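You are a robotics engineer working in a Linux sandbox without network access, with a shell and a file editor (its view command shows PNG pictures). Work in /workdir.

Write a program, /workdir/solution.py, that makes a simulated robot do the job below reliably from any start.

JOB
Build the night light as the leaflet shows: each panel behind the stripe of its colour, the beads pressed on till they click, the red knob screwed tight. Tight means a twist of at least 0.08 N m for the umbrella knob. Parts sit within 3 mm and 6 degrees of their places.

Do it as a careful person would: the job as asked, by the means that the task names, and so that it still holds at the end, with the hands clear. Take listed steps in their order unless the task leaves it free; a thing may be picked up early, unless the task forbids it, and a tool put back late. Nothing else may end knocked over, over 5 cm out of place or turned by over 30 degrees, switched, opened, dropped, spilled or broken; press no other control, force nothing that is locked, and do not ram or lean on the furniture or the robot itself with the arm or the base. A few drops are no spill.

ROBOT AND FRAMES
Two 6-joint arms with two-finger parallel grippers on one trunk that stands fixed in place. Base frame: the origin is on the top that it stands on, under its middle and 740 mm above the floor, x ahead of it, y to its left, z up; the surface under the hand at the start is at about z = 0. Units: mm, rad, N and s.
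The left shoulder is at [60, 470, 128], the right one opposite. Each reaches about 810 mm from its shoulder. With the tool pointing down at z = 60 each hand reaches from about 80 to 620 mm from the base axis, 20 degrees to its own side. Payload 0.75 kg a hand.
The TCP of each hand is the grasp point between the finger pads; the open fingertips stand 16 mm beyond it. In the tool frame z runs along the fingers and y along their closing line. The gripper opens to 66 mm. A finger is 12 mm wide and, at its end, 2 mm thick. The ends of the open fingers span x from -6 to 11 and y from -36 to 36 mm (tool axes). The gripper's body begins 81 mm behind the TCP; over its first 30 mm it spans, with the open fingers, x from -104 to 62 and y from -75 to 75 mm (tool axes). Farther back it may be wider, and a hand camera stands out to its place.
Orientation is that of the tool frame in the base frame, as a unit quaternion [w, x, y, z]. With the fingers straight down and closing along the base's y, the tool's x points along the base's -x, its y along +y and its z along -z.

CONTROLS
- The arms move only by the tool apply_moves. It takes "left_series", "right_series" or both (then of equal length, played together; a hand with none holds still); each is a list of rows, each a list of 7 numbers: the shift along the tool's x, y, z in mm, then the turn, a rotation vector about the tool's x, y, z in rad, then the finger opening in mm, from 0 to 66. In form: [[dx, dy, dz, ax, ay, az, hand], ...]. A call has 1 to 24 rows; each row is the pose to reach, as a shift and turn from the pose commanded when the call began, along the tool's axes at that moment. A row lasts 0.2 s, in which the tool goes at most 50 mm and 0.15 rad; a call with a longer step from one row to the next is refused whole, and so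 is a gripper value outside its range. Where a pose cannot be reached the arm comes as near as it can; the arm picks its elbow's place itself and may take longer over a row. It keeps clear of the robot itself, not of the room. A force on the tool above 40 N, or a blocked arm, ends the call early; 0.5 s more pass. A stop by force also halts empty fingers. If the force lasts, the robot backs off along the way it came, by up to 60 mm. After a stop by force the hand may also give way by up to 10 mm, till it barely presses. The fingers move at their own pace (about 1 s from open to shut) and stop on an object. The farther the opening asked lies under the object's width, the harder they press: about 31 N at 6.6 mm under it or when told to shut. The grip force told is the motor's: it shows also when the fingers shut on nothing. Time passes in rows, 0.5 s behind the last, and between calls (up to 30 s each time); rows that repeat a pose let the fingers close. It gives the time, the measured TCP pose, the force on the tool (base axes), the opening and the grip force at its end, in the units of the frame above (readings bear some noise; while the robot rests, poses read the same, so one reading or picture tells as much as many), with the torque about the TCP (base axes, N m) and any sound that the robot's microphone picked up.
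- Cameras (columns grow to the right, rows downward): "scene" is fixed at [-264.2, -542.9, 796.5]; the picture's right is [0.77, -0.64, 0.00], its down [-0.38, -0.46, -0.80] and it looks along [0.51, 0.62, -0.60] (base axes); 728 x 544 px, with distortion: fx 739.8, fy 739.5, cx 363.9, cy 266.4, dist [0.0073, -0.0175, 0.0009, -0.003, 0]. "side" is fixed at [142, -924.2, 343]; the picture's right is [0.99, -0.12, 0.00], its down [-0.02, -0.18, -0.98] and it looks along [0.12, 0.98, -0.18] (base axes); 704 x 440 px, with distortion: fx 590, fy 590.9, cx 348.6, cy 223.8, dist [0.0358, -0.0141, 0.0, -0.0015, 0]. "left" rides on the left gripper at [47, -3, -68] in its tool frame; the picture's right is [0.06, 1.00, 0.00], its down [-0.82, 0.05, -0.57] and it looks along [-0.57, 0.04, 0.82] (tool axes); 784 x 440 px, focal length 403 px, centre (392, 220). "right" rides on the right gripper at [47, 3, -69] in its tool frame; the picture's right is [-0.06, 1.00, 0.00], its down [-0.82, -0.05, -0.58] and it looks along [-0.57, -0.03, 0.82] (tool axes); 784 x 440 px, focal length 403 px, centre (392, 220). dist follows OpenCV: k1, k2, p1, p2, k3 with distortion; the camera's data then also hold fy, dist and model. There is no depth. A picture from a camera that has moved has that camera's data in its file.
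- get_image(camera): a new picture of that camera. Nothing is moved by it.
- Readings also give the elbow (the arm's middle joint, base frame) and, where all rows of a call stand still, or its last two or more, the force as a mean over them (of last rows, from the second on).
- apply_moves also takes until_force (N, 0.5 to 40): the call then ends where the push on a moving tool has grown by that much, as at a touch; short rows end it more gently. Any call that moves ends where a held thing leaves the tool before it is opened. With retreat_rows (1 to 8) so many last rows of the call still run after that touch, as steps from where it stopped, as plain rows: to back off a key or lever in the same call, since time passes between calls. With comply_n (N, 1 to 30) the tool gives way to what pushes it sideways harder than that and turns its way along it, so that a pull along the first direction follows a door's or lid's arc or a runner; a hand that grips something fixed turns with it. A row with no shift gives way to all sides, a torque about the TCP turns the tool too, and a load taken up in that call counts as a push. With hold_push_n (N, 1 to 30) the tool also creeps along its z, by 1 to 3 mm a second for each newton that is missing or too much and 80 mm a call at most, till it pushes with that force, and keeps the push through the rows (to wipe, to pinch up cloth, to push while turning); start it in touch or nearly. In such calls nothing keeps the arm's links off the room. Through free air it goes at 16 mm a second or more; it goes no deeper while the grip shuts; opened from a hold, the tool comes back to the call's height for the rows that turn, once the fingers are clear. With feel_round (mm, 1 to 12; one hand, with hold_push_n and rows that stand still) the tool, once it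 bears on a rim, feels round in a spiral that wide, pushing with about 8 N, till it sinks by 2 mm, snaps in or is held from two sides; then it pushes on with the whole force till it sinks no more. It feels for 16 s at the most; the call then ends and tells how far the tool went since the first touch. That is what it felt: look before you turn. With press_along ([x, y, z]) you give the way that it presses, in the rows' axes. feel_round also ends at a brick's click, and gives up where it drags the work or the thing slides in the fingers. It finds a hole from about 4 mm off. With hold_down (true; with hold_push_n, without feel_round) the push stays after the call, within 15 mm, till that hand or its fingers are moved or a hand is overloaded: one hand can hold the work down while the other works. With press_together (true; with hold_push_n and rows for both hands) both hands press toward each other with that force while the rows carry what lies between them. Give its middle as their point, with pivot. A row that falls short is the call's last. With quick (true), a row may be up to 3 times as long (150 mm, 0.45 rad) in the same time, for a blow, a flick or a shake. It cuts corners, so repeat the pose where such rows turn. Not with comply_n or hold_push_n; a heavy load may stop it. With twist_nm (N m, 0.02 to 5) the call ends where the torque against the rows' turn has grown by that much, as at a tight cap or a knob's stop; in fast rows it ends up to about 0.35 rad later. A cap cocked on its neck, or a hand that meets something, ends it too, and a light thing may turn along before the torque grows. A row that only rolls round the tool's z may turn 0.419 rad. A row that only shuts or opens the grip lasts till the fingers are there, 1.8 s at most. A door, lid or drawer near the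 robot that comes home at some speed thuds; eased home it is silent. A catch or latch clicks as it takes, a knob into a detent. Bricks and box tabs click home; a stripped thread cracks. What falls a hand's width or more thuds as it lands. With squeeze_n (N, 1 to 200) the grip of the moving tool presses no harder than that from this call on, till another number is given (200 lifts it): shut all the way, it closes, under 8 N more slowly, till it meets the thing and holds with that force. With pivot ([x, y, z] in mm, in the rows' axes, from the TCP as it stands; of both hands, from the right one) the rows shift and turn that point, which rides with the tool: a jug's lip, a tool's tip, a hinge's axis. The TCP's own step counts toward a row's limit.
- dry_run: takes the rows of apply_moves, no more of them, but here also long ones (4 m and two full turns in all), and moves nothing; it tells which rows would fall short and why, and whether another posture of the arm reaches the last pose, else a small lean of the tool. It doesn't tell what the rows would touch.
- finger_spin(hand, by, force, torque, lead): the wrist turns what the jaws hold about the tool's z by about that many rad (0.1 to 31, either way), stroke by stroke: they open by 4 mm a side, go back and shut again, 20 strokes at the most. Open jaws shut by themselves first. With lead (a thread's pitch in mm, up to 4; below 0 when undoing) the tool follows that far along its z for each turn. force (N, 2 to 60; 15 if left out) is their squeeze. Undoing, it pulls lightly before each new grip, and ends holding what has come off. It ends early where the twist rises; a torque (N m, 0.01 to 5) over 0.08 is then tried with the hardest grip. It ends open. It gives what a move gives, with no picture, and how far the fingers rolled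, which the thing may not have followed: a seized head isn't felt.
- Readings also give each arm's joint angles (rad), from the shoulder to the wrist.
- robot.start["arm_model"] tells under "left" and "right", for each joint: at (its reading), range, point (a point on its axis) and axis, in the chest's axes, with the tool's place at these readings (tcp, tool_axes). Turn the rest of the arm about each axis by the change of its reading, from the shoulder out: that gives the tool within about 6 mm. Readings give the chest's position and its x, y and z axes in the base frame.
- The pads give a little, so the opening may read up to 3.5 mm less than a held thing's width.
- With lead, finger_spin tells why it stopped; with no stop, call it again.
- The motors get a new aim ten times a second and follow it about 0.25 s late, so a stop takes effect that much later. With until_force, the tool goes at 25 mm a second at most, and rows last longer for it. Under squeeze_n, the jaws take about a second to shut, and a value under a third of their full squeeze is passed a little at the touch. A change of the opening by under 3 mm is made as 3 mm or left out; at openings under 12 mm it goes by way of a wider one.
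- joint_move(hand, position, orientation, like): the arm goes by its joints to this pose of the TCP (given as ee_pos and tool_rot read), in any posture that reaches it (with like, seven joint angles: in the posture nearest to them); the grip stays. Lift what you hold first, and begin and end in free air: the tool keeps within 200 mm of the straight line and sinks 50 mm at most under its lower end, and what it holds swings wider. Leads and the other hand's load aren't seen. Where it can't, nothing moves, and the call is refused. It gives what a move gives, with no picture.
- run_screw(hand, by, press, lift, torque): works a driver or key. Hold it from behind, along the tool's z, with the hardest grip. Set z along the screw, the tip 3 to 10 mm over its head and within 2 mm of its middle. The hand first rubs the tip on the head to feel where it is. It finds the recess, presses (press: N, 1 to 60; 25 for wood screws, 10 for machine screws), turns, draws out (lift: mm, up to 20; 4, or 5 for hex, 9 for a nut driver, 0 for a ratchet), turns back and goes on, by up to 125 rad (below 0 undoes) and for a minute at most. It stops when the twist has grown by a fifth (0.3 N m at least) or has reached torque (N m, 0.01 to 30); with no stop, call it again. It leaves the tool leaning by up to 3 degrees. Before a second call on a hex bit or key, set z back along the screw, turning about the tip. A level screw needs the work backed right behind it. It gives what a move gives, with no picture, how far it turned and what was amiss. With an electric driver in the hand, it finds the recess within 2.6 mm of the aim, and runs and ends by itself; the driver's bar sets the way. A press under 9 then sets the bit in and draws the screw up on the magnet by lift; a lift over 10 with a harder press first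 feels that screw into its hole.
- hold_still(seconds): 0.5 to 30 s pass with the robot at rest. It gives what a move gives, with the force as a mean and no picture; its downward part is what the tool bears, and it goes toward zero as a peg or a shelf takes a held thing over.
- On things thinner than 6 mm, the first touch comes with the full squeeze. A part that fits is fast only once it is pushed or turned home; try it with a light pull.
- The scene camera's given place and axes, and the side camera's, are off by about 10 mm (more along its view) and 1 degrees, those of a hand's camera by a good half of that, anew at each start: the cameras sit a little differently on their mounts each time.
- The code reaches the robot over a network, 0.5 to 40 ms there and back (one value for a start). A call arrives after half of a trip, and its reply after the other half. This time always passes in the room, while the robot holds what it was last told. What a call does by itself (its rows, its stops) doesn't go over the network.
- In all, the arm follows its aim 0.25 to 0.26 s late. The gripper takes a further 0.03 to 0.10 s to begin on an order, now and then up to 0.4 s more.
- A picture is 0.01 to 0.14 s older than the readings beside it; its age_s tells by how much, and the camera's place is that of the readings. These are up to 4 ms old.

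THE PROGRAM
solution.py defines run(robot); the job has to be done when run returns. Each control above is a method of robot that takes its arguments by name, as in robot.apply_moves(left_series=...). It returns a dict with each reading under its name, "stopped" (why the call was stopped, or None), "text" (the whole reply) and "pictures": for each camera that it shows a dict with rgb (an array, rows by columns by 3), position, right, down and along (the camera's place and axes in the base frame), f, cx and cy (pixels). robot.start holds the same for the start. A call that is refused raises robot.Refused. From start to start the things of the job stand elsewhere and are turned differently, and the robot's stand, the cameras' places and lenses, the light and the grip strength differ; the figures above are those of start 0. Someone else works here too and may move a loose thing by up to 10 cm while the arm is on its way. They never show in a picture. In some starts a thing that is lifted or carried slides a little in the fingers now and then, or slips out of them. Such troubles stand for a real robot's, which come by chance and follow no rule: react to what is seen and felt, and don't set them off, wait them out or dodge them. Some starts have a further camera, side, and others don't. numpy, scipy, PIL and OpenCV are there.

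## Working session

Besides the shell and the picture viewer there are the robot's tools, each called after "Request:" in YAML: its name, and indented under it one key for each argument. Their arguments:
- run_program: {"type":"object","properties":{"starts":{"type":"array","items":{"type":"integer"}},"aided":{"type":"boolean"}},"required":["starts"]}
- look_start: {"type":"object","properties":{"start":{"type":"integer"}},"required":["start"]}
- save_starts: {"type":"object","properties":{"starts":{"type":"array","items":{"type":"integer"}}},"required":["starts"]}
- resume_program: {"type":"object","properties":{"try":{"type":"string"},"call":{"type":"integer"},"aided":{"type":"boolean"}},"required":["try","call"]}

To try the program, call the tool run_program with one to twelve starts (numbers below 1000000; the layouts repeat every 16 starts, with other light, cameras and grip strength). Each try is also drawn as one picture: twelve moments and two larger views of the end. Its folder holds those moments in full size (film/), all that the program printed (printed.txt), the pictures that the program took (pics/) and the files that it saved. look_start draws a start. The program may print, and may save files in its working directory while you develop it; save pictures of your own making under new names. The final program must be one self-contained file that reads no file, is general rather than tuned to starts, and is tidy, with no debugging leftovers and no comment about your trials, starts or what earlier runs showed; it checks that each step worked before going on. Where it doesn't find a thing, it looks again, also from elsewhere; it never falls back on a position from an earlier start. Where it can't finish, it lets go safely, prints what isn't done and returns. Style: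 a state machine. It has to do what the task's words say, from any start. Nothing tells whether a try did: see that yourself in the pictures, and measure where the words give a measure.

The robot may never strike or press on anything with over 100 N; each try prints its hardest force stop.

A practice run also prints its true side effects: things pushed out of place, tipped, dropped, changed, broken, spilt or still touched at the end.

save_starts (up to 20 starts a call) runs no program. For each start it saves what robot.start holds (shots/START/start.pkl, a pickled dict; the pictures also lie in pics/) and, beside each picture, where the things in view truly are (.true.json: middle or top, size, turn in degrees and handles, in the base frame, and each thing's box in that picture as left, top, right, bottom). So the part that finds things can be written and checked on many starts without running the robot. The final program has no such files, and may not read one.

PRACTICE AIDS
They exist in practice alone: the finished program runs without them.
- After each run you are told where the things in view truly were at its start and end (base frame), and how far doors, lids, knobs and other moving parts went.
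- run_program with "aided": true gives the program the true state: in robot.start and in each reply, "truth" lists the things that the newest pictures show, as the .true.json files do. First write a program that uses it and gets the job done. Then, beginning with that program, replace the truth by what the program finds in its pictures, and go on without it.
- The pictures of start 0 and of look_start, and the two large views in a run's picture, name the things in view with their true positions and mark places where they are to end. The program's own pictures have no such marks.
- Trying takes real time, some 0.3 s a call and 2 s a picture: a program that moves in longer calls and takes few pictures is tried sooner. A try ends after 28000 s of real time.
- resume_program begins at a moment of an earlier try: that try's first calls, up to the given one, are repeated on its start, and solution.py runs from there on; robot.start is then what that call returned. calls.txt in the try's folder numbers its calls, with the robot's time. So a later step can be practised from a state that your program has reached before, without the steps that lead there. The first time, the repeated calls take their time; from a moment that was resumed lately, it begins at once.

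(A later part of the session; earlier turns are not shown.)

```bash
cd /workdir; ls; wc -l src/*; cat src/60_bench*
```

```text
dev
keep
pics
runs
shots
solution.py
src
start0
v
  107 src/10_geometry.py
  133 src/20_shapes.py
  172 src/25_parts.py
  191 src/30_vision.py
   57 src/35_colour.py
   81 src/37_finder.py
   58 src/40_arm.py
   57 src/45_calibration.py
  213 src/47_motion.py
  125 src/50_planning.py
   72 src/55_setup.py
  162 src/60_bench.py
  521 src/70_job.py
 1949 total


# ------------------------------------------------------------------- bench

@dataclasses.dataclass(eq=False)
class Part:
    """One of the things that go into the night light."""

    kind: Kind
    pose: np.ndarray = None     # None while its place is not known, or it is in the hand
    level: float = 0.0          # the height at which it rests
    slot: int = None            # which of its kind's places in the night light it has got
    last: np.ndarray = None     # where it was when it was lost from sight
    fast: bool = False          # whether it has clicked on or been screwed on, and must not be lifted

    def lose(self, place):
        self.pose, self.slot, self.fast, self.last = None, None, False, place[:3, 3]

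    @property
    def body(self):
        return Body(self.kind.shape, self.pose)


# The leaflet's order: each part with the corner or side that it goes to.
LEAFLET = [(LIGHT, 0), *((POST, k) for k in range(4)), *zip(PANELS, range(4)), (ROOF, 0),
           *((BEAD, k) for k in range(4)), (KNOB, 0)]
# Beyond this corner, from the base, stands the leaflet, whose drawings are not to be taken for parts.
LEAFLET_CORNER = (215, -130)


class Bench:
    """What is known of the things on the table."""

    def __init__(self, plate, shoulder):
        self.plate = plate
        self.parts = [Part(kind) for kind, _ in LEAFLET]
        self.fixtures = [Body(TRUNK, np.eye(4)), Body(ARM_FOOT, upright((*shoulder[:2], 0))), Body(JIG, plate)]
        self.vacant = []            # kinds and the poses from which they were taken
        places = grid(np.arange(0, 760, 4), np.arange(-300, 800, 4))
        leaflet = (places - plate[:2, 3] > LEAFLET_CORNER).all(1)
        self.places = places[(norm(places - shoulder[:2]) < 790) & ~leaflet]

    def bodies(self, *but):
        return self.fixtures + [part.body for part in self.parts if part.pose is not None and part not in but]

    def waiting(self, kind):
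        return [part for part in self.parts if part.kind is kind and part.slot is None]

    def fitted(self, kind, slot=0):
        return next(part for part in self.parts if part.kind is kind and part.slot == slot % 4)

    def discover(self, views, kind, near=None):
        """Give places to the waiting parts of a kind that have none."""
        lost = [part for part in self.waiting(kind) if part.pose is None]
        places = self.places if near is None else self.places[norm(self.places - near[:2]) < 170]
        places = places[np.abs(carry(inv(self.plate), np.c_[places, places[:, 0]])[:, :2]).max(1) > 70]
        for guess, _ in itertools.islice(candidates(views, kind, places), 2 * len(lost) + 4) if lost else ():
            taken = [part.pose[:2, 3] for part in self.parts if part.pose is not None]
            if taken and norm(np.array(taken) - guess[:2, 3]).min() < 13:
                continue
            found = locate(views, kind, guess, 10, self.bodies())
            if found.share > 0.55 and found.count > 25:
                part = lost.pop()
                part.pose, part.level = found.pose, kind.rest
                if kind.rack:
                    self.fixtures.append(Body(kind.rack, found.pose))
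                if not lost:
                    return

    def vacate(self, part):
        if part.level == part.kind.rest:
            self.vacant.append((part.kind, upright(part.pose[:3, 3], yaw_of(part.pose))))
        part.lose(part.pose)

    def free_places(self, kind):
        """Where a part of this kind may be stood: in its rack, or where a loose part was taken from."""
        return [place for other, place in self.vacant if other.rack is kind.rack]

    def hints(self, kind):
        """Places near which to look first for a part that has none."""
        racks = [frame[:3, 3] for shape, frame in self.fixtures if shape is kind.rack]
        lasts = [part.last for part in self.waiting(kind) if part.last is not None]
        return lasts + [np.mean(racks, 0)] if racks else lasts

    def follow(self, view):
        """Note which loose parts this picture shows to be gone from their places, and which lost ones it shows."""
        for part in self.parts:
            if part.slot is None and part.pose is not None and not part.kind.rack:
                points, colour, _ = part.kind.signs[0]
                points = carry(part.pose, points)
                points = points[view.sees(points, self.bodies(part))]
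                if len(points) > 3 and view.sample(view.colours[colour], view.project(points[None])).mean() < 60:
                    part.lose(part.pose)
        for kind in (LIGHT, ROOF, KNOB, BEAD):
            self.discover([view], kind, view.hand[:3, 3])

    def anchors(self, kind, slot):
        """The fitted parts that hold this one; none if the base does."""
        if kind in PANELS:
            return [self.fitted(POST, slot - 1), self.fitted(POST, slot)]
        if kind is ROOF:
            return [self.fitted(POST, k) for k in range(4)]
        return [self.fitted(ROOF)] if kind in (BEAD, KNOB) else []

    def seat(self, kind, slot):
        """The pose in which a part is to end."""
        side, anchors = self.plate @ upright((0, 0, 0), slot * QUARTER), self.anchors(kind, slot)
        if kind is LIGHT:
            return shifted(side, -Z * POCKET_DEPTH)
        if kind is POST:
            return side @ pose((CORNER, CORNER, 0))
        if kind is KNOB:
            return upright(carry(anchors[0].pose, Z * BOSS_TOP))
        if kind is BEAD:
            turn = QUARTER * round((yaw_of(side) - yaw_of(anchors[0].pose)) / QUARTER)
            return upright(carry(anchors[0].pose, rot(Z * turn) @ (CORNER, CORNER, ROOF_THICKNESS)))
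        tops = np.array([carry(post.pose, Z * POST_TOP) for post in anchors])
        if kind is ROOF:
            yaw = np.angle(np.sum((tops[:, 0] + 1j * tops[:, 1]) * np.exp(-1j * (np.arange(4) + 0.5) * QUARTER)))
            return upright(tops.mean(0), yaw)
        along = tops[1] - tops[0]
        return upright(tops.mean(0) - Z * POST_TOP, np.arctan2(along[1], along[0]))

    def review(self, view, kind, slot, load=()):
        """Bring all that is built up to date from what holds a part, if enough of that shows."""
        anchors = self.anchors(kind, slot)
        if kind in (BEAD, KNOB):
            frame, level, shape = anchors[0].pose, PLATE_TOP + ROOF.level, ROOF.shape
        else:
            frame, level = self.plate, PLATE_TOP
            shape = joined([Body(PLATE, np.eye(4))] + [Body(POST.shape, inv(frame) @ post.pose) for post in anchors])
        others = [*self.bodies(*anchors), *load]
        start = upright((*frame[:2, 3], level), yaw_of(frame))
        start = search([view], shape, start, twist_grid(x=(2.4, 0.6), y=(2.4, 0.6)), 1.5, others)
        found = fit([view], shape, start, [1.5, 1.5, 0.8, 0.004, 0.004, 0.006], others, (5, 3, 2, 1.5))
        if found.share < 0.55 or found.count < 30:
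            return
        change = twist(untwist(found.pose @ inv(frame)))
        self.plate = change @ self.plate
        for part in self.parts:
            if part.slot is not None:
                part.pose = change @ part.pose

    def splayed(self, view, panel):
        """Whether a panel has missed a groove and wedged its two posts apart."""
        tops = []
        for post in self.anchors(panel.kind, panel.slot):
            others = self.bodies(post)
            start = search([view], POST.shape, post.pose, twist_grid(rx=(0.16, 0.008), ry=(0.16, 0.008)), 1.5, others)
            found = fit([view], POST.shape, start, [0.7, 0.7, 0.5, 0.03, 0.03, 0.02], others, (5, 3, 2, 1.5))
            tops.append(carry(found.pose if found.share > 0.65 and found.count > 80 else post.pose, Z * POST_TOP))
        return norm(tops[1] - tops[0]) > 2 * CORNER + 4

    def refit(self, views, part):
        """Bring the pose of a standing part up to date; returns the share of its edges that showed."""
        leans = lean_of(part.pose) > 2 * DEG
        start = part.pose if leans else upright((*part.pose[:2, 3], part.level), yaw_of(part.pose))
        spread = [1.2, 1.2, 0.7, 0.004, 0.004, 0.02 * bool(part.kind.period)]
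        found = fit(views, part.kind.shape, start, spread, self.bodies(part), (8, 4, 2.5, 1.5))
        if found.share > 0.45 and found.count > 25:
            part.pose = found.pose
        return found.share
```

```bash
cd /workdir; cat src/70_job*
```

```text
# --------------------------------------------------------------------- job

TIGHT = 0.2     # N m: well over the twist asked for, and far from stripping the thread
ALL_ROUND = np.arange(24) * 15 * DEG
MOST_TROUBLES, MOST_STEPS = 10, 100     # with one part, before the job is given up


def leaning(yaw, tilt):
    """The pads' frame with the camera looking toward yaw and the fingers leant by tilt, away from it."""
    return hand_pose(0, yaw, rot(Z * yaw) @ Y * -tilt)


def heed(stopped):
    """Treat a stopped move as a trouble."""
    if stopped:
        raise Trouble(f'the move was stopped ({stopped})')


def back_off(kind):
    """How far the hand draws back till its fingertips are well above a part."""
    return max(kind.top - kind.pinch[2] + 14, 55 - kind.pinch[2])


class Job:
    """The state machine: each state does one step and returns the next state."""

    def __init__(self, robot):
        self.robot = robot
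        self.arm = Arm(robot, 'left')
        self.bench = None
        self.todo = list(LEAFLET)
        self.part = None            # the part being worked on
        self.grasp = None           # where the hand is to take it, or to have it in its seat
        self.held = None            # its pose in the hand, while it is held
        self.turn = np.eye(4)       # which way round it goes into its seat
        self.shunned = []           # poses of the hand that led to trouble
        self.tries = self.troubles = self.steps = 0

    def step(self, state):
        """Run a state and return the next: recover after a trouble, give up after too many."""
        self.steps += 1
        try:
            after = state()
        except (Trouble, self.robot.Refused, np.linalg.LinAlgError, cv2.error) as trouble:
            print(f'{self.kind.name if self.todo else "end"}, {state.__name__}: {trouble}')
            self.troubles += 2 if 'force' in str(trouble) else 1
            after = None if state == self.give_up else self.recover
        spent = self.troubles >= MOST_TROUBLES or self.steps >= MOST_STEPS
        return self.give_up if after and spent and after != self.advance else after

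    @property
    def kind(self):
        return self.todo[0][0]

    @property
    def load(self):
        return [] if self.held is None else [Body(self.kind.shape, self.arm.hand @ self.held)]

    @property
    def wide(self):
        return min(self.kind.width + 19, OPEN)

    @property
    def gripping(self):
        return self.held is not None and self.arm.gap > self.kind.width - 3.6

    @property
    def held_straight(self):
        return -self.held[2, 2] > np.cos(5 * DEG)

    @property
    def seat(self):
        """Where the part is aimed: at its seat, and after two misses at one side of it after another."""
        aside = rot(Z * self.tries * 120 * DEG) @ X * self.kind.leeway * (self.tries > 1)
        return shifted(self.bench.seat(*self.todo[0]), aside)

    # Getting about.

    def space(self, opening=0):
        load = None if self.held is None else Body(self.kind.shape, self.held)
        return Space(self.arm, self.bench.bodies(), max(self.arm.gap, opening), load)

    def move(self, *goals, **how):
        heed(self.arm.move(*goals, **how))

    def travel(self, goal, opening=None):
        """Go to a pose by a way that keeps clear of all that is known."""
        way = self.space(opening or 0).route(goal)
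        if way is None:
            raise Trouble('there is no free way')
        heed(self.arm.follow(way, opening=opening))
        with contextlib.suppress(self.robot.Refused):
            self.arm.jump(goal)

    def get_clear(self, least):
        """Draw the hand away till there is room round it: straight up with a part, else along the fingers."""
        arm, space = self.arm, self.space()
        ways = [arm.backed(arm.hand, by) if self.held is None else arm.eased(shifted(arm.hand, Z * by))
                for by in least + np.arange(0, 120, 8)]
        self.move(next((way for way in ways if space.clearance(way) >= 6), ways[0]), stride=12)

    def look_from(self, lookouts, most):
        """Pictures from so many of the lookouts, skipping those that cannot be reached."""
        space = self.space(OPEN)
        for lookout in itertools.islice((hand for hand in lookouts if space.clearance(hand) >= 10), most):
            self.travel(lookout, OPEN)
            yield self.arm.look()

    def best_hand(self, options, part, back, opening, marks=None):
        """Of (pose of the hand, cost, tag) the one that is free, handy and lets the camera see the marks."""
        arm, bodies = self.arm, self.bench.bodies(part)
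        space, spin = Space(arm, bodies, opening), arm.polar(arm.hand)[5]
        best = None
        for hand, cost, tag in sorted(options, key=lambda option: option[1]):
            if best and cost >= best[0]:
                break
            if not space.clearance(hand):
                continue
            way = [hand, arm.backed(hand, back / 2), arm.backed(hand, back)]
            clearance = min(10, *map(space.clearance, way))
            if clearance:
                own, elbow = arm.polar(hand)[5], min(arm.posture(stop)[2] for stop in way)
                cost += 10 / clearance - 1 + 0.15 * abs(own - spin) + 0.1 * own ** 2 + 5 * max(0.95 - elbow, 0)
                cost += 1.5 * sum(stretch(hand, other) < 50 for other in self.shunned)
                cost += 0 if marks is None else 5 * (1 - share_in_sight(way[1], marks, bodies))
                if not best or cost < best[0]:
                    best = cost, hand, tag
        return best

    def plan_grasp(self, part):
        """The best way to take a part as (cost, pose of the hand, part); None if there is none."""
        kind = part.kind
        options = []
        for yaw, tilt in itertools.product(kind.flats if len(kind.flats) else ALL_ROUND, span(kind.tilt, 10 * DEG)):
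            pinch = rot(Z * yaw) @ kind.pinch
            cost = 4 * np.tan(abs(tilt)) + (kind is ROOF) * np.cos(2 * yaw) ** 2
            options.append((part.pose @ pose(pinch) @ leaning(yaw, tilt) @ inv(PADS), cost, part))
        marks = carry(part.pose, kind.shape.skin[::9] * [1, 1, 0.8] + 4 * Z)
        return self.best_hand(options, part, back_off(kind), self.wide, marks)

    # The part in the hand.

    def hand_at(self, height):
        """Where the hand has the part that high over its seat."""
        return shifted(self.seat, Z * height) @ self.turn @ inv(self.held)

    def off_seat(self):
        """How far the part in the hand is from its seat."""
        return carry(self.arm.hand, self.held[:3, 3]) - self.seat[:3, 3]

    def check_load(self, view):
        """See how the part lies in the fingers now."""
        if not self.gripping:
            raise Trouble('the part is not in the fingers')
        bodies = [Body(shape, inv(view.hand) @ frame) for shape, frame in self.bench.bodies()]
        before, self.held = self.held, locate_held(view.seen_from(view.hand), self.kind.shape, self.held, bodies).pose
        if stretch(before, self.held) > 8:
            self.grasp = None
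            raise Trouble('the part has shifted in the fingers')

    def sight_seat(self):
        """Look at the part in the fingers and at its seat."""
        view = self.arm.look()
        self.check_load(view)
        self.bench.review(view, *self.todo[0], self.load)

    def lower_to(self, height):
        """Lower the part till it is that high over its seat; tells whether it got there."""
        for push in (0, 7):
            self.arm.move(self.hand_at(height), stride=4, push=push)
            self.part.fast = self.kind is BEAD and 'snap' in self.arm.sounds
            if self.part.fast:
                return True
            if self.kind in PANELS:     # a panel sways its posts, and the hand must not go after them
                self.check_load(self.arm.look())
            else:
                self.sight_seat()
            short = self.off_seat()[2] - max(height, self.kind.perch)
            if short < 1:
                break
        return short < (1.5 if self.kind is KNOB else 2.5) and norm(self.off_seat()[:2]) < 5

    def hand_over(self, slot=None):
        """The part is to stay where the hand has it now."""
        part = self.part
        part.pose, self.held, self.tries = self.arm.hand @ self.held, None, 0
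        part.slot, part.level = slot, part.kind.rest if slot is None else PLATE_TOP + part.kind.level + part.kind.perch

    def let_go(self, slot=None):
        """Ease off, open the fingers and draw them back."""
        self.move(self.arm.hand)
        self.hand_over(slot)
        self.arm.grip(self.wide)
        self.move(self.arm.backed(self.arm.hand, back_off(self.kind)), stride=14)

    def ways_round(self):
        """The turns about its axis that leave the part as good as it was."""
        free = self.kind is KNOB or not self.kind.period
        yaws = ALL_ROUND if free else np.arange(0, 2 * np.pi - 0.01, self.kind.period)
        return [upright((0, 0, 0), yaw) for yaw in yaws]

    def knob_height(self):
        """See how high the knob stands over its seat; None if it is not to be seen on the stud."""
        knob, seat = self.part, self.bench.seat(KNOB, 0)
        halfway = shifted(seat, Z * KNOB.perch / 2)
        found = locate([self.arm.look()], KNOB, halfway, 3.6, self.bench.bodies(knob), rise=4.8)
        if found.share < 0.5:
            return None
        knob.pose, knob.level = found.pose, found.pose[2, 3]
        return knob.level - seat[2, 3]

    def tamp(self, bead):
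        """Bear down on a bead with the shut fingertips, harder and harder, till it clicks."""
        arm = self.arm

        def over(yaw):
            return hand_pose(carry(bead.pose, Z * BEAD.top), yaw) @ inv(TIPS)

        options = [(over(yaw), 0, yaw) for yaw in ALL_ROUND]
        best = self.best_hand(options, bead, 25, 0, carry(bead.pose, ring(8, 9, 8)))
        if not best:
            raise Trouble('the bead cannot be reached')
        self.travel(shifted(best[1], Z * 25), 0)
        self.bench.refit([arm.look()], bead)
        hand = over(best[2])
        for _ in range(3):
            self.move(shifted(hand, Z * 8), shifted(hand, Z * 2.5), stride=5)
            if norm(arm.hand[:2, 3] - hand[:2, 3]) < 1.2:
                break
        arm.sounds.clear()
        for push in (4, 14, 19, 24, 29):
            stopped = arm.move(hand, push=push)
            bead.fast = 'snap' in arm.sounds
            if stopped or bead.fast or arm.hand[2, 3] < hand[2, 3] - 4:
                break
        self.move(shifted(hand, Z * 28), stride=8)

    # The states.

    def start(self):
        """Calibrate the arm on the base, and look the table over."""
        park(Arm(self.robot, 'right'))
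        plate, views = calibrate(self.arm)
        self.bench = Bench(plate, self.arm.shoulder)
        for lookout in lookouts(self.arm)[1:7][::-1]:
            self.move(lookout)
            views.append(self.arm.look())
        for kind in (POST, *PANELS, LIGHT, ROOF, KNOB, BEAD):
            self.bench.discover(views, kind)
        return self.choose

    def choose(self):
        """Pick the handiest part of the kind that comes next; first one that sits badly in the seat."""
        parts = [part for part in self.bench.waiting(self.kind) if part.pose is not None]
        if not parts:
            return self.seek
        parts = [part for part in parts if part.level != self.kind.rest] or parts
        plans = [plan for plan in map(self.plan_grasp, parts) if plan]
        if not plans:
            for part in parts:
                part.lose(part.pose)
            raise Trouble('the part cannot be reached')
        _, self.grasp, self.part = min(plans, key=lambda plan: plan[0])
        return self.approach

    def seek(self):
        """Look for the part where it was last, then all over the table."""
        arm, views = self.arm, []
        near = [self.look_from(around(arm.hand, hint * [1, 1, 0], 280), 2) for hint in self.bench.hints(self.kind)]
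        far = sorted(lookouts(arm), key=lambda hand: stretch(hand, arm.hand))
        for view in itertools.chain(*near, self.look_from(far, len(far))):
            views.append(view)
            self.bench.discover(views, self.kind)
            if any(part.pose is not None for part in self.bench.waiting(self.kind)):
                return self.choose
        self.troubles += 3
        raise Trouble('the part is nowhere to be seen')

    def approach(self):
        """Go over the part and see whether it is still there."""
        part, before = self.part, self.part.pose
        self.travel(self.arm.backed(self.grasp, back_off(self.kind)), self.wide)
        view = self.arm.look()
        found = locate([view], self.kind, before, 4, self.bench.bodies(part), known=True)
        if found.share < 0.5:
            part.lose(before)
            self.shunned.append(self.grasp)
            self.bench.discover([view], self.kind, part.last)
            return self.choose
        part.pose = found.pose
        self.bench.follow(view)
        self.grasp = found.pose @ inv(before) @ self.grasp
        if part.pose is None or not Space(self.arm, self.bench.bodies(part), self.wide).clearance(self.grasp):
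            return self.choose
        return self.take

    def take(self):
        """Put the fingers round the part, shut them, lift it and see that it came along."""
        part, arm = self.part, self.arm
        relative = inv(part.pose) @ self.grasp
        self.move(arm.backed(self.grasp, 8), stride=20)
        if self.bench.refit([arm.look()], part) < 0.4:
            part.lose(part.pose)
            raise Trouble('the part is not between the fingers')
        for _ in range(2):
            goal = arm.backed(part.pose @ relative, 1)
            self.move(goal, stride=4)
            if norm(arm.hand[:3, 3] - goal[:3, 3]) < 1.5:
                break
        self.bench.refit([arm.look()], part)
        arm.grip(0)
        view = arm.look()
        held = inv(view.hand) @ part.pose
        self.held = shifted(held, -Y * held[1, 3])
        self.bench.vacate(part)
        arm.sounds.clear()
        self.check_load(view)
        self.get_clear(22)
        self.check_load(arm.look())
        return self.bring

    def bring(self):
        """Choose which way round the part goes in, and carry it over its seat."""
        kind, options, self.tries = self.kind, [], 0
        hover = kind.entry + 14 + (PIN_TOP - POST_TOP) * (kind in PANELS)
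        for self.turn in self.ways_round():
            if self.arm.posture(self.hand_at(hover)) is not None:
                options.append((self.hand_at(kind.perch), 0, self.turn))
        marks = carry(self.seat, ring(kind.radius, 3, 12))
        best = self.best_hand(options, None, back_off(kind), self.wide, marks)
        if not best or (kind is KNOB and not self.held_straight):
            self.troubles += 1
            return self.set_down
        _, self.grasp, self.turn = best
        self.travel(self.hand_at(hover))
        self.sight_seat()
        return self.line_up

    def set_down(self):
        """Stand the part on a free place from which it can be taken afresh."""
        arm, kind, space = self.arm, self.kind, self.space()
        options = []
        for place in self.bench.free_places(kind):
            if again := self.plan_grasp(Part(kind, place)):
                cost = 3 * again[0] + abs(arm.polar(place)[0] - 400) / 50
                stands = [place @ turn for turn in self.ways_round()]
                options += [(shifted(stand, Z * 2) @ inv(self.held), cost, stand) for stand in stands]
        options = [option for option in options if kind.rack or space.margin(option[0]) >= 6]
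        best = self.best_hand(options, None, back_off(kind), self.wide)
        if not best:
            raise Trouble('there is no place to put the part down')
        self.travel(arm.backed(best[1], 25))
        self.check_load(arm.look())
        self.move(shifted(best[2], -Z) @ inv(self.held), stride=4)
        self.let_go()
        return self.choose

    def line_up(self):
        """Bring the part just over its seat."""
        entry = self.kind.entry
        for _ in range(4):
            self.move(self.hand_at(entry + 8), stride=6)
            self.move(self.hand_at(entry + 2.5), stride=3)
            self.sight_seat()
            if norm(self.off_seat()[:2]) < self.kind.leeway:
                break
        return self.insert

    def insert(self):
        """Lower the part by stages; where it sticks, lift it and line it up again."""
        kind = self.kind
        heights = {max(kind.entry - depth, kind.perch - 1) for depth in (4, 10, 20, 50, 100)}
        for height in sorted(heights, reverse=True):
            if not (self.part.fast or self.lower_to(height)):
                self.tries += 1
                if self.tries > 4:
                    raise Trouble('the part does not go in')
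                self.move(shifted(self.arm.hand, Z * (kind.entry + 8 - self.off_seat()[2])), stride=8)
                return self.line_up
        if kind is KNOB and self.held_straight:
            self.hand_over(0)
            return self.screw
        self.let_go(self.todo[0][1])
        return self.inspect

    def inspect(self):
        """See that the part stayed in its seat when it was let go; in doubt, look from other sides too."""
        part, kind = self.part, self.kind
        sides = self.look_from(around(self.arm.hand, carry(part.pose, Z * 0.8 * kind.top), 200), 3)
        for view in itertools.chain([self.arm.look()], sides):
            self.bench.review(view, *self.todo[0])
            seat = upright(self.bench.seat(*self.todo[0])[:3, 3] + Z * kind.perch, yaw_of(part.pose))
            found = locate_over(view, kind, seat, self.bench.bodies(part))
            off = found.pose[:3, 3] - seat[:3, 3]
            sits = found.share > 0.5 and norm(off[:2]) < 2.5 and abs(off[2]) < 3 and lean_of(found.pose) < 4 * DEG
            if kind in PANELS and self.bench.splayed(view, part):
                break
            if sits or part.fast:
                part.pose = found.pose if sits else seat
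                return {BEAD: self.press, KNOB: self.regrip}.get(kind, self.advance)
        if found.share < 0.5:
            part.lose(seat)
            raise Trouble('the part is not in its seat')
        part.pose, part.level, part.slot = found.pose, found.pose[2, 3], None
        raise Trouble('the part does not sit right')

    def press(self):
        """Press a bead that sits on its pin, unless it has clicked already."""
        bead = self.part
        bead.fast = bead.fast or 'snap' in self.arm.sounds
        if not bead.fast and self.tries < 3:
            self.tries += 1
            self.tamp(bead)
            if not bead.fast:
                return self.inspect
        bead.level = PLATE_TOP + BEAD.level
        return self.advance

    def regrip(self):
        """Put the open fingers round the knob from straight above."""
        arm, knob = self.arm, self.part

        def round_it():
            hands = [hand_pose(carry(knob.pose, Z * 22), yaw_of(knob.pose) + flat) for flat in KNOB.flats]
            return min(hands, key=lambda hand: abs(arm.polar(hand)[5]))

        if norm(arm.hand[:3, 3] - round_it()[:3, 3]) > 15:
            self.travel(shifted(round_it(), Z * 35), self.wide)
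            if self.knob_height() is None:
                knob.lose(knob.pose)
                raise Trouble('the knob is not on the stud')
        self.move(shifted(round_it(), Z * 8), stride=10)
        arm.jump(shifted(round_it(), Z * 6))
        self.move(round_it(), stride=3)
        return self.screw

    def screw(self):
        """Give the knob a few turns; it is done when it is tight and down on the roof."""
        arm = self.arm
        self.tries += 1
        if self.tries > 16:
            print('The knob does not get tight.')
            return self.give_up
        self.part.fast = True
        tight, height = arm.spin(3, TIGHT), self.knob_height()
        if height is None:
            raise Trouble('the knob is not to be seen between the fingers')
        if tight and height < 2:
            arm.jump(shifted(arm.hand, Z * 6))
            self.get_clear(35)
            return self.advance
        if tight:
            arm.spin(-1, 2 * TIGHT)
            self.knob_height()
        return self.regrip

    def advance(self):
        """Go on to the leaflet's next part."""
        self.todo.pop(0)
        self.part, self.grasp, self.shunned = None, None, []
        self.troubles = self.steps = 0
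        return self.choose if self.todo else self.finish

    def finish(self):
        """Press once more on any bead that did not click, and take the hand away."""
        beads = [self.bench.fitted(BEAD, slot) for slot in range(4)]
        for bead in beads:
            if not bead.fast:
                self.tamp(bead)
        self.travel(lookouts(self.arm)[8], OPEN)
        print('The night light is built.' if all(bead.fast for bead in beads) else 'Not done: a bead did not click.')
        return None

    def recover(self):
        """Get the hand clear, then go on from what it still holds."""
        arm, part = self.arm, self.part
        if self.bench is None:
            return self.start
        if self.grasp is not None:
            self.shunned.append(self.grasp)
        if self.held is not None:
            arm.grip(0)
            if not self.gripping:
                part.lose(arm.hand)
                self.held = None
        self.get_clear(25)
        if self.held is not None:
            self.check_load(arm.look())
            return self.bring
        if not self.todo:
            return self.finish
        if part and part.slot is not None:
            return self.regrip if part.kind is KNOB and part.fast else self.inspect
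        if part and part.pose is not None and part.level == part.kind.rest:
            part.lose(part.pose)
        return self.choose

    def give_up(self):
        """Put down what the hand holds, on a free place or else where it is, and take the hand away."""
        print('Not done:', ', '.join(kind.name for kind, _ in self.todo) or 'a bead may not have clicked')
        if self.held is not None:
            with contextlib.suppress(Trouble, self.robot.Refused):
                self.set_down()
        if self.held is not None:
            space, hand = self.space(), self.arm.hand
            while space.clearance(shifted(hand, -Z * 3)):
                hand = shifted(hand, -Z * 3)
            self.arm.move(hand, stride=10)
            self.let_go()
        if self.bench is not None:
            self.get_clear(40)
        return None


def run(robot):
    job = Job(robot)
    state = job.start
    while state:
        state = job.step(state)
```

```bash
cd /workdir; cat src/10_geometry* src/20_shapes* src/25_parts*
```

```text
"""Builds the night light with the left arm: light, posts, panels, roof, beads and knob, in the leaflet's order.

The arm's readings are some degrees off, so the program first calibrates arm and hand camera on views of the
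night light's base. Parts are then found by colour and placed by fitting their edges in the hand camera's
pictures: on the table, between the fingers, and in their seats. The state machine is the class Job, at the end.
Lengths are in mm and angles in rad; a pose is a 4 x 4 matrix in the base frame unless said otherwise.
"""
import collections
import contextlib
import copy
import dataclasses
import functools
import heapq
import itertools
import re

import cv2
import numpy as np
from scipy.spatial import ConvexHull
from scipy.spatial.transform import Rotation

# ---------------------------------------------------------------- geometry

X, Y, Z = np.eye(3)
DEG = np.pi / 180
QUARTER = np.pi / 2


def rot(vector):
    return cv2.Rodrigues(np.asarray(vector, float))[0]


def pose(place=(0, 0, 0), turn=(0, 0, 0)):
    """A 4 x 4 pose from a place and a rotation vector or matrix."""
    result = np.eye(4)
    result[:3, :3] = turn if np.ndim(turn) == 2 else rot(turn)
    result[:3, 3] = place
    return result


def upright(place, yaw=0.0):
    return pose(place, Z * yaw)


def inv(frame):
    return pose(-frame[:3, :3].T @ frame[:3, 3], frame[:3, :3].T)


def carry(frame, points):
    return np.asarray(points, float) @ frame[:3, :3].T + frame[:3, 3]


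def twist(six):
    return pose(six[:3], six[3:])


def untwist(frame):
    return np.r_[frame[:3, 3], Rotation.from_matrix(frame[:3, :3]).as_rotvec()]


def adjoint(frame):
    """Turns a small twist along the frame's axes into one along the axes it is given in."""
    turn = frame[:3, :3]
    return np.block([[turn, np.cross(np.eye(3), frame[:3, 3]) @ turn], [0 * turn, turn]])


def shifted(frame, by):
    return pose(by) @ frame


def stretch(one, other):
    """How far apart two poses of the hand are, with turns counted at its edge."""
    turn = np.arccos(np.clip((np.trace(one[:3, :3].T @ other[:3, :3]) - 1) / 2, -1, 1))
    return np.hypot(norm(one[:3, 3] - other[:3, 3]), 80 * turn)


def yaw_of(frame):
    return np.arctan2(frame[1, 0], frame[0, 0])


def lean_of(frame):
    return np.arccos(np.clip(frame[2, 2], -1, 1))


def wrap(angle, period=2 * np.pi):
    return (angle + period / 2) % period - period / 2


def norm(vector):
    return np.linalg.norm(vector, axis=-1)


def unit(vector):
    return vector / (norm(vector)[..., None] + 1e-12)


def grid(*axes):
    return np.stack(np.meshgrid(*axes, indexing='ij'), -1).reshape(-1, len(axes))


def span(reach, step):
    return np.arange(-round(reach / step), round(reach / step) + 1) * float(step)


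def hand_pose(place, yaw=0.0, tilt=(0, 0, 0)):
    """Fingers down, camera looking toward yaw, then tilted about the base's axes."""
    return pose(place, rot(tilt) @ rot(Z * yaw) @ np.diag([-1.0, 1.0, -1.0]))


# ------------------------------------------------------------------ shapes

def box(low, high):
    return grid(*zip(low, high))


def ring(radius, z, sides=32, centre=(0, 0), phase=0.0):
    angles = phase + np.arange(sides) * 2 * np.pi / sides
    return np.c_[centre[0] + radius * np.cos(angles), centre[1] + radius * np.sin(angles),
                 np.full(sides, float(z))]


def turned(*profile, sides=32, phase=0.0):
    """The corners of a turned body from (radius, height) pairs."""
    return np.vstack([ring(radius, z, sides, phase=phase) for radius, z in profile])


def rectangle(x0, y0, x1, y1, z):
    return np.array([(x0, y0, z), (x1, y0, z), (x1, y1, z), (x0, y1, z)], float)


def four_times(corners):
    return [carry(upright((0, 0, 0), k * QUARTER), corners) for k in range(4)]


class Shape:
    """A rigid thing: convex solids that hide what is behind them, and edges to look for.

    An edge sample is a row of: place, direction, the normals of its two faces, the way out
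    of the thing, the colour change on going in, and its kind.
    """

    SMOOTH, CREASE, MARK = range(3)

    def __init__(self, tone=(0, 0, 0)):
        self.tone = tone
        self.hulls, self.solids, self.corners = [], [], np.zeros((0, 3))
        self.edges = np.zeros((0, 19))

    def line(self, start, end, faces, out, tone, kind, step=None):
        """Add samples along a straight edge."""
        start, end = np.asarray(start, float), np.asarray(end, float)
        length = norm(end - start)
        trim = min(0.7 + length / 80, length / 2)
        count = int((length - 2 * trim) / (step or 0.35 * np.sqrt(length))) + 1
        stops = np.linspace(trim, length - trim, count) if count > 1 else np.array([length / 2])
        way = (end - start) / length
        rest = np.r_[way, faces[0], faces[1], out, unit(np.asarray(tone, float)), kind]
        rows = np.c_[start + stops[:, None] * way, np.tile(rest, (count, 1))]
        self.edges = np.vstack([self.edges, rows])
        return self

    def mark(self, corners, tone, step=None):
        """The outline, anticlockwise, of a patch or hole in a face that looks up."""
        for start, end in zip(corners, np.roll(corners, -1, 0)):
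            self.line(start, end, (Z, Z), unit(np.cross(end - start, Z)), tone, self.MARK, step)
        return self

    def band(self, corners, tone):
        """A line, anticlockwise, round an upright wall; tone is the colour change on going up."""
        for start, end in zip(corners, np.roll(corners, -1, 0)):
            out = unit(np.cross(end - start, Z))
            self.line(start, end, (out, out), -Z, tone, self.MARK)
        return self

    def solid(self, corners, edges=True, tone=None, crease=50 * DEG):
        """Add the convex solid with these corners."""
        hull = ConvexHull(corners)
        planes = hull.equations
        self.hulls.append(planes[np.unique(planes.round(5), axis=0, return_index=True)[1]])
        self.solids.append(corners[hull.vertices])
        self.corners = np.vstack(self.solids)
        for face, (tips, others) in enumerate(zip(hull.simplices, hull.neighbors)):
            for k, other in enumerate(others):
                one, two = planes[face, :3], planes[other, :3]
                if edges and other > face and one @ two < 0.99999:
                    kind = self.CREASE if one @ two < np.cos(crease) else self.SMOOTH
                    self.line(*corners[np.delete(tips, k)], (one, two), unit(one + two),
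                              self.tone if tone is None else tone, kind)
        return self

    def done(self):
        """Drop the edges along which two solids join."""
        touching = sum(depth_in(hull, self.edges[:, :3]) > -0.05 for hull in self.hulls)
        self.edges = self.edges[touching < 2]
        return self

    def hides(self, eye, points, grown=0.0):
        """Which of the points lie behind the shape as seen from eye (all in its frame)."""
        hidden = np.zeros(len(points), bool)
        rays = points - eye
        short = 1 - 0.4 / norm(rays)
        for hull in self.hulls:
            rate = rays @ hull[:, :3].T
            rate[np.abs(rate) < 1e-9] = 1e-9
            cut = (grown - hull[:, :3] @ eye - hull[:, 3]) / rate
            enter = np.where(rate < 0, cut, 0).max(1)
            leave = np.where(rate > 0, cut, 1).min(1)
            hidden |= enter < np.minimum(leave, short)
        return hidden

    def skin(self):
        """Points all over its surface."""
        low, high = self.corners.min(0) - 3, self.corners.max(0) + 4
        points, found = grid(*map(np.arange, low, high, [5] * 3)), [self.corners]
        for hull in self.hulls:
            heights = points @ hull[:, :3].T + hull[:, 3]
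            near = np.abs(heights.max(1)) < 3
            found.append(points[near] - hull[heights[near].argmax(1), :3] * heights[near].max(1)[:, None])
        points = np.vstack(found)
        return points[np.max([depth_in(hull, points) for hull in self.hulls], 0) > -0.2]


def depth_in(hull, points):
    return -(points @ hull[:, :3].T + hull[:, 3]).max(1)


Body = collections.namedtuple('Body', 'shape pose')


def joined(bodies):
    """Several bodies as one shape."""
    whole = Shape()
    for shape, frame in bodies:
        rows = shape.edges.copy()
        rows[:, :15] = (rows[:, :15].reshape(-1, 3) @ frame[:3, :3].T).reshape(-1, 15)
        rows[:, :3] += frame[:3, 3]
        whole.edges = np.vstack([whole.edges, rows])
        whole.hulls += [hull @ inv(frame) for hull in shape.hulls]
    return whole


# ------------------------------------------------------------------- parts

WOOD = np.array([220, 175, 120.0])
DARKER, LIGHTER = (-1, -1, -1), (1, 1, 1)
STRIPES = {'blue': (60, 100, 200), 'green': (80, 165, 70), 'yellow': (228, 200, 60), 'pink': (235, 150, 185)}
PLATE_TOP, POCKET_DEPTH = 18.0, 12.0
CORNER = 42.0
POST_TOP, PIN_TOP = 90.0, 107.0
ROOF_THICKNESS, BOSS_TOP, STUD_TOP, PITCH = 6.0, 21.0, 30.0, 1.0


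def make_plate():
    """The base; its frame is on the top face, with x toward the blue stripe."""
    shape = Shape()
    for k, colour in enumerate(STRIPES.values()):
        turn = upright((0, 0, 0), k * QUARTER)
        shape.line(*carry(turn, [(60, -52, -0.9), (60, 52, -0.9)]), (Z, Z), turn[:3, 0], LIGHTER, Shape.MARK, 3)
        shape.mark(carry(turn, rectangle(49, -28, 57, 28, 0.15)), np.log(colour / WOOD), 2)
        shape.mark(carry(turn, rectangle(35.8, 35.8, 48.2, 48.2, -1)), DARKER, 2)
    return shape.mark(ring(20.65, 0, 48), DARKER)


def make_post():
    """Its frame is on the shoulder above the tenon."""
    shape = Shape()
    rib = np.vstack([box((2.43, 2.43, 0), (9.12, 9.12, 89.07)), rectangle(3.37, 3.37, 8.18, 8.18, POST_TOP)])
    for corners in four_times(rib):
        shape.solid(corners, crease=30 * DEG)
    shape.solid(box((-4.3, -4.3, 0), (4.3, 4.3, 89)))
    shape.solid(turned((3.05, 89), (3.05, 104), (1.4, PIN_TOP + 0.1), sides=20))
    return shape.solid(np.vstack([box((-6, -6, -11), (6, 6, 0)), rectangle(-5, -5, 5, 5, -12)])).done()


def make_panel():
    """Seen edge on, only its short edges tell how it hangs; so they count several times."""
    foot = rectangle(-33.45, -2.05, 33.45, 2.05, 0)
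    shape = Shape().solid(np.vstack([box((-36.45, -2.05, 3), (36.45, 2.05, 89)), foot]))
    shape.edges = np.repeat(shape.edges, np.where(np.abs(shape.edges[:, 4]) > 0.9, 5, 1), 0)
    return shape


def make_light():
    shape = Shape().solid(turned((17, 0), (19, 2), (19, 26.4), (17, 28.4)))
    return shape.solid(turned((5.5, 28.4), (6.4, 33), (3, 41)), tone=(0.6, 0.4, -1)).done()


def make_roof():
    shape = Shape().solid(np.vstack([ring(6.5, z, centre=corner) for corner in grid([-53.5, 53.5], [-53.5, 53.5])
                                     for z in (0, ROOF_THICKNESS)]))
    for corner in grid([-CORNER, CORNER], [-CORNER, CORNER]):
        shape.mark(ring(3.75, ROOF_THICKNESS, 16, corner), DARKER)
    shape.solid(turned((12, ROOF_THICKNESS), (12, BOSS_TOP - 1), (11, BOSS_TOP)))
    shape.solid(turned((2.9, BOSS_TOP), (2.9, 29), (1.8, STUD_TOP), sides=16), tone=(-1, 0, 1)).done()
    return shape.band(ring(12.05, ROOF_THICKNESS + 0.05), DARKER).band(ring(12, BOSS_TOP - 1.05), LIGHTER)


def make_bead():
    shape = Shape((-1, 0.2, 0.2)).solid(turned((7.95, 0), (7.95, 12.4), (7.63, 14), (4.1, 17.45)))
    return shape.mark(ring(4.1, 17.45, 16), (0, 0, 0))


def make_knob():
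    """Its frame has the corners of the umbrella on its axes."""
    canopy = turned((23.6, 8.7), (22.6, 17), (16.45, 24.3), (6.2, 28.4), sides=8)
    shape = Shape((1, -0.5, -0.5)).solid(canopy, crease=25 * DEG).solid(turned((10, 0), (10, 8.7)))
    return shape.solid(turned((1.6, 28.4), (1.6, 34.5), sides=12), tone=(0, 0, 0)).done()


PLATE = make_plate()


def block(half_x, half_y, low, high):
    return Shape().solid(box((-half_x, -half_y, low), (half_x, half_y, high)), False)


JIG = block(73, 73, -18, -9).solid(box((-60, -60, -9), (60, 60, -1.8)), False)
POST_RACK, PANEL_RACK = block(26, 26, -16, -0.7), block(49, 22, -3, 9)
TRUNK = Shape().solid(turned((55, 0), (55, 110)), False).solid(turned((32, 110), (32, 600)), False)
ARM_FOOT = Shape().solid(turned((105, 0), (105, 14)), False).solid(turned((65, 14), (65, 170)), False)


@dataclasses.dataclass(eq=False)
class Kind:
    """A kind of part, and how it is found, held and fitted."""

    name: str
    shape: Shape
    signs: list             # points at which it shows a colour, or must not show it
    width: float            # between the fingers
    pinch: tuple            # where the pads take it
    entry: float            # how far above its seat it first meets it
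    leeway: float = 0.8     # how far off to the side it may then be
    perch: float = 0.0      # how far above its seat it stays till it is pressed or screwed home
    level: float = 0.0      # the height of its seat over the base
    period: float = 0.0     # the turn after which it looks the same; 0 if it is round
    flats: tuple = ()       # the turns of the hand that put the pads on faces; any if empty
    tilt: float = 0.0       # how far the hand may lean in taking it
    rest: float = 0.0       # the height of its frame where it waits
    rack: Shape = None      # the piece of rack that it waits in

    @property
    def radius(self):
        return norm(self.shape.corners[:, :2]).max()

    @property
    def top(self):
        return self.shape.corners[:, 2].max()


POST = Kind('post', make_post(),
            [(np.vstack([ring(6, 88, 4), ring(4, 70, 4), [(0, 0, 98)]]), 'timber', True),
             (np.vstack([ring(5, 20, 4), ring(5, 45, 4)]), 'timber', True),
             (np.vstack([ring(20, 100, 8), ring(6, 122, 3)]), 'wood', False)],
            width=18, pinch=(0, 0, 50), entry=12, period=QUARTER, flats=np.arange(4) * QUARTER,
            rest=16, rack=POST_RACK)
PANELS = [Kind(f'{colour} panel', make_panel(),
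               [(grid(span(30, 15), [0], [68, 76, 84]), colour, True), (grid([-43, 43], [0], [84]), colour, False),
                (grid(span(30, 30), [0], [99]), colour, False)],
               width=4, pinch=(-16, 0, 70), entry=POST_TOP, period=np.pi, flats=(0, np.pi),
               rest=3, rack=PANEL_RACK) for colour in STRIPES]
LIGHT = Kind('light', make_light(), [(ring(2.5, 34, 4), 'flame', True), (ring(14, 27, 8), 'pale', True)],
             width=38, pinch=(0, 0, 21), entry=POCKET_DEPTH, leeway=1.3, level=-POCKET_DEPTH, tilt=20 * DEG)
ROOF = Kind('roof', make_roof(),
            [(np.vstack(four_times(grid([53], [-53, -25, 0, 25], [6]))), 'wood', True), (ring(25, 6, 8), 'wood', True),
             (np.vstack(four_times(grid([70], [-45, 0, 45], [0]))), 'wood', False)],
            width=24, pinch=(0, 0, 15), entry=PIN_TOP - POST_TOP, leeway=1.2,
            level=POST_TOP, period=QUARTER, tilt=50 * DEG)
BEAD = Kind('bead', make_bead(), [(ring(4, 9, 6), 'teal', True), (ring(19, 9, 8), 'teal', False)],
            width=16, pinch=(0, 0, 12), entry=PIN_TOP - POST_TOP - ROOF_THICKNESS, leeway=1.1, perch=1.3,
            level=POST_TOP + ROOF_THICKNESS, tilt=40 * DEG)
KNOB = Kind('knob', make_knob(), [(ring(16, 18, 8), 'red', True), (ring(34, 18, 8), 'red', False)],
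            width=43, pinch=(-3.5, 0, 13), entry=STUD_TOP - BOSS_TOP, leeway=1.0, perch=5.6,
            level=POST_TOP + BOSS_TOP, period=np.pi / 4, flats=(np.arange(8) + 0.5) * np.pi / 4, tilt=40 * DEG)

OPEN = 66.0
PADS = pose((3.5, 0, 9))
TIPS = pose((3.7, 0, 14.75))
CAMERA_PLACE = np.array([47.0, -3.0, -69.0])


def make_finger(side):
    """One finger in the tool's frame, with the jaws shut."""
    flip = np.array([1.0, side, 1.0])
    shape = Shape()
    shape.solid(flip * np.vstack([rectangle(-1.3, 0, 8.8, 1.7, 14.75), rectangle(-17.6, 4.4, 17.3, 21.5, -30)]), False)
    shape.solid(flip * np.vstack([rectangle(-17.6, 4.4, 17.3, 21.5, -30), rectangle(-26, 5, 20, 27, -37),
                                  rectangle(-31, 6, 29, 28, -49), rectangle(-27, 6, 30, 28, -81)]), False)
    for start, end, out in (((8.76, -0.07, 14.75), (-1.33, -0.07, 14.75), -Y),
                            ((8.58, 1.72, 14.75), (14.41, 14.98, -15), X + Y),
                            ((-1.33, -0.07, 14.75), (-17.57, 4.42, -30), -X - Y)):
        eye = unit(CAMERA_PLACE)
        shape.line(flip * start, flip * end, (eye, eye), unit(flip * out), DARKER, Shape.MARK, 1.5)
    return shape


FINGERS = {side: make_finger(side) for side in (-1, 1)}
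PALM = np.vstack([grid(np.linspace(-104, 62, 30), span(75, 5), [-81]), grid(np.linspace(35, 70, 8), span(20, 5), [-55]),
                  turned((45, -120), (45, -160), (45, -200), sides=24)])


def fingers_at(hand, gap):
    return [Body(shape, hand @ pose(Y * side * gap / 2)) for side, shape in FINGERS.items()]


def finger_outline(gap):
    """The edges of both fingers that the hand's camera sees."""
    shape = Shape()
    for finger, frame in fingers_at(np.eye(4), gap):
        shape.edges = np.vstack([shape.edges, finger.edges + np.r_[frame[:3, 3], np.zeros(16)]])
    return shape
```

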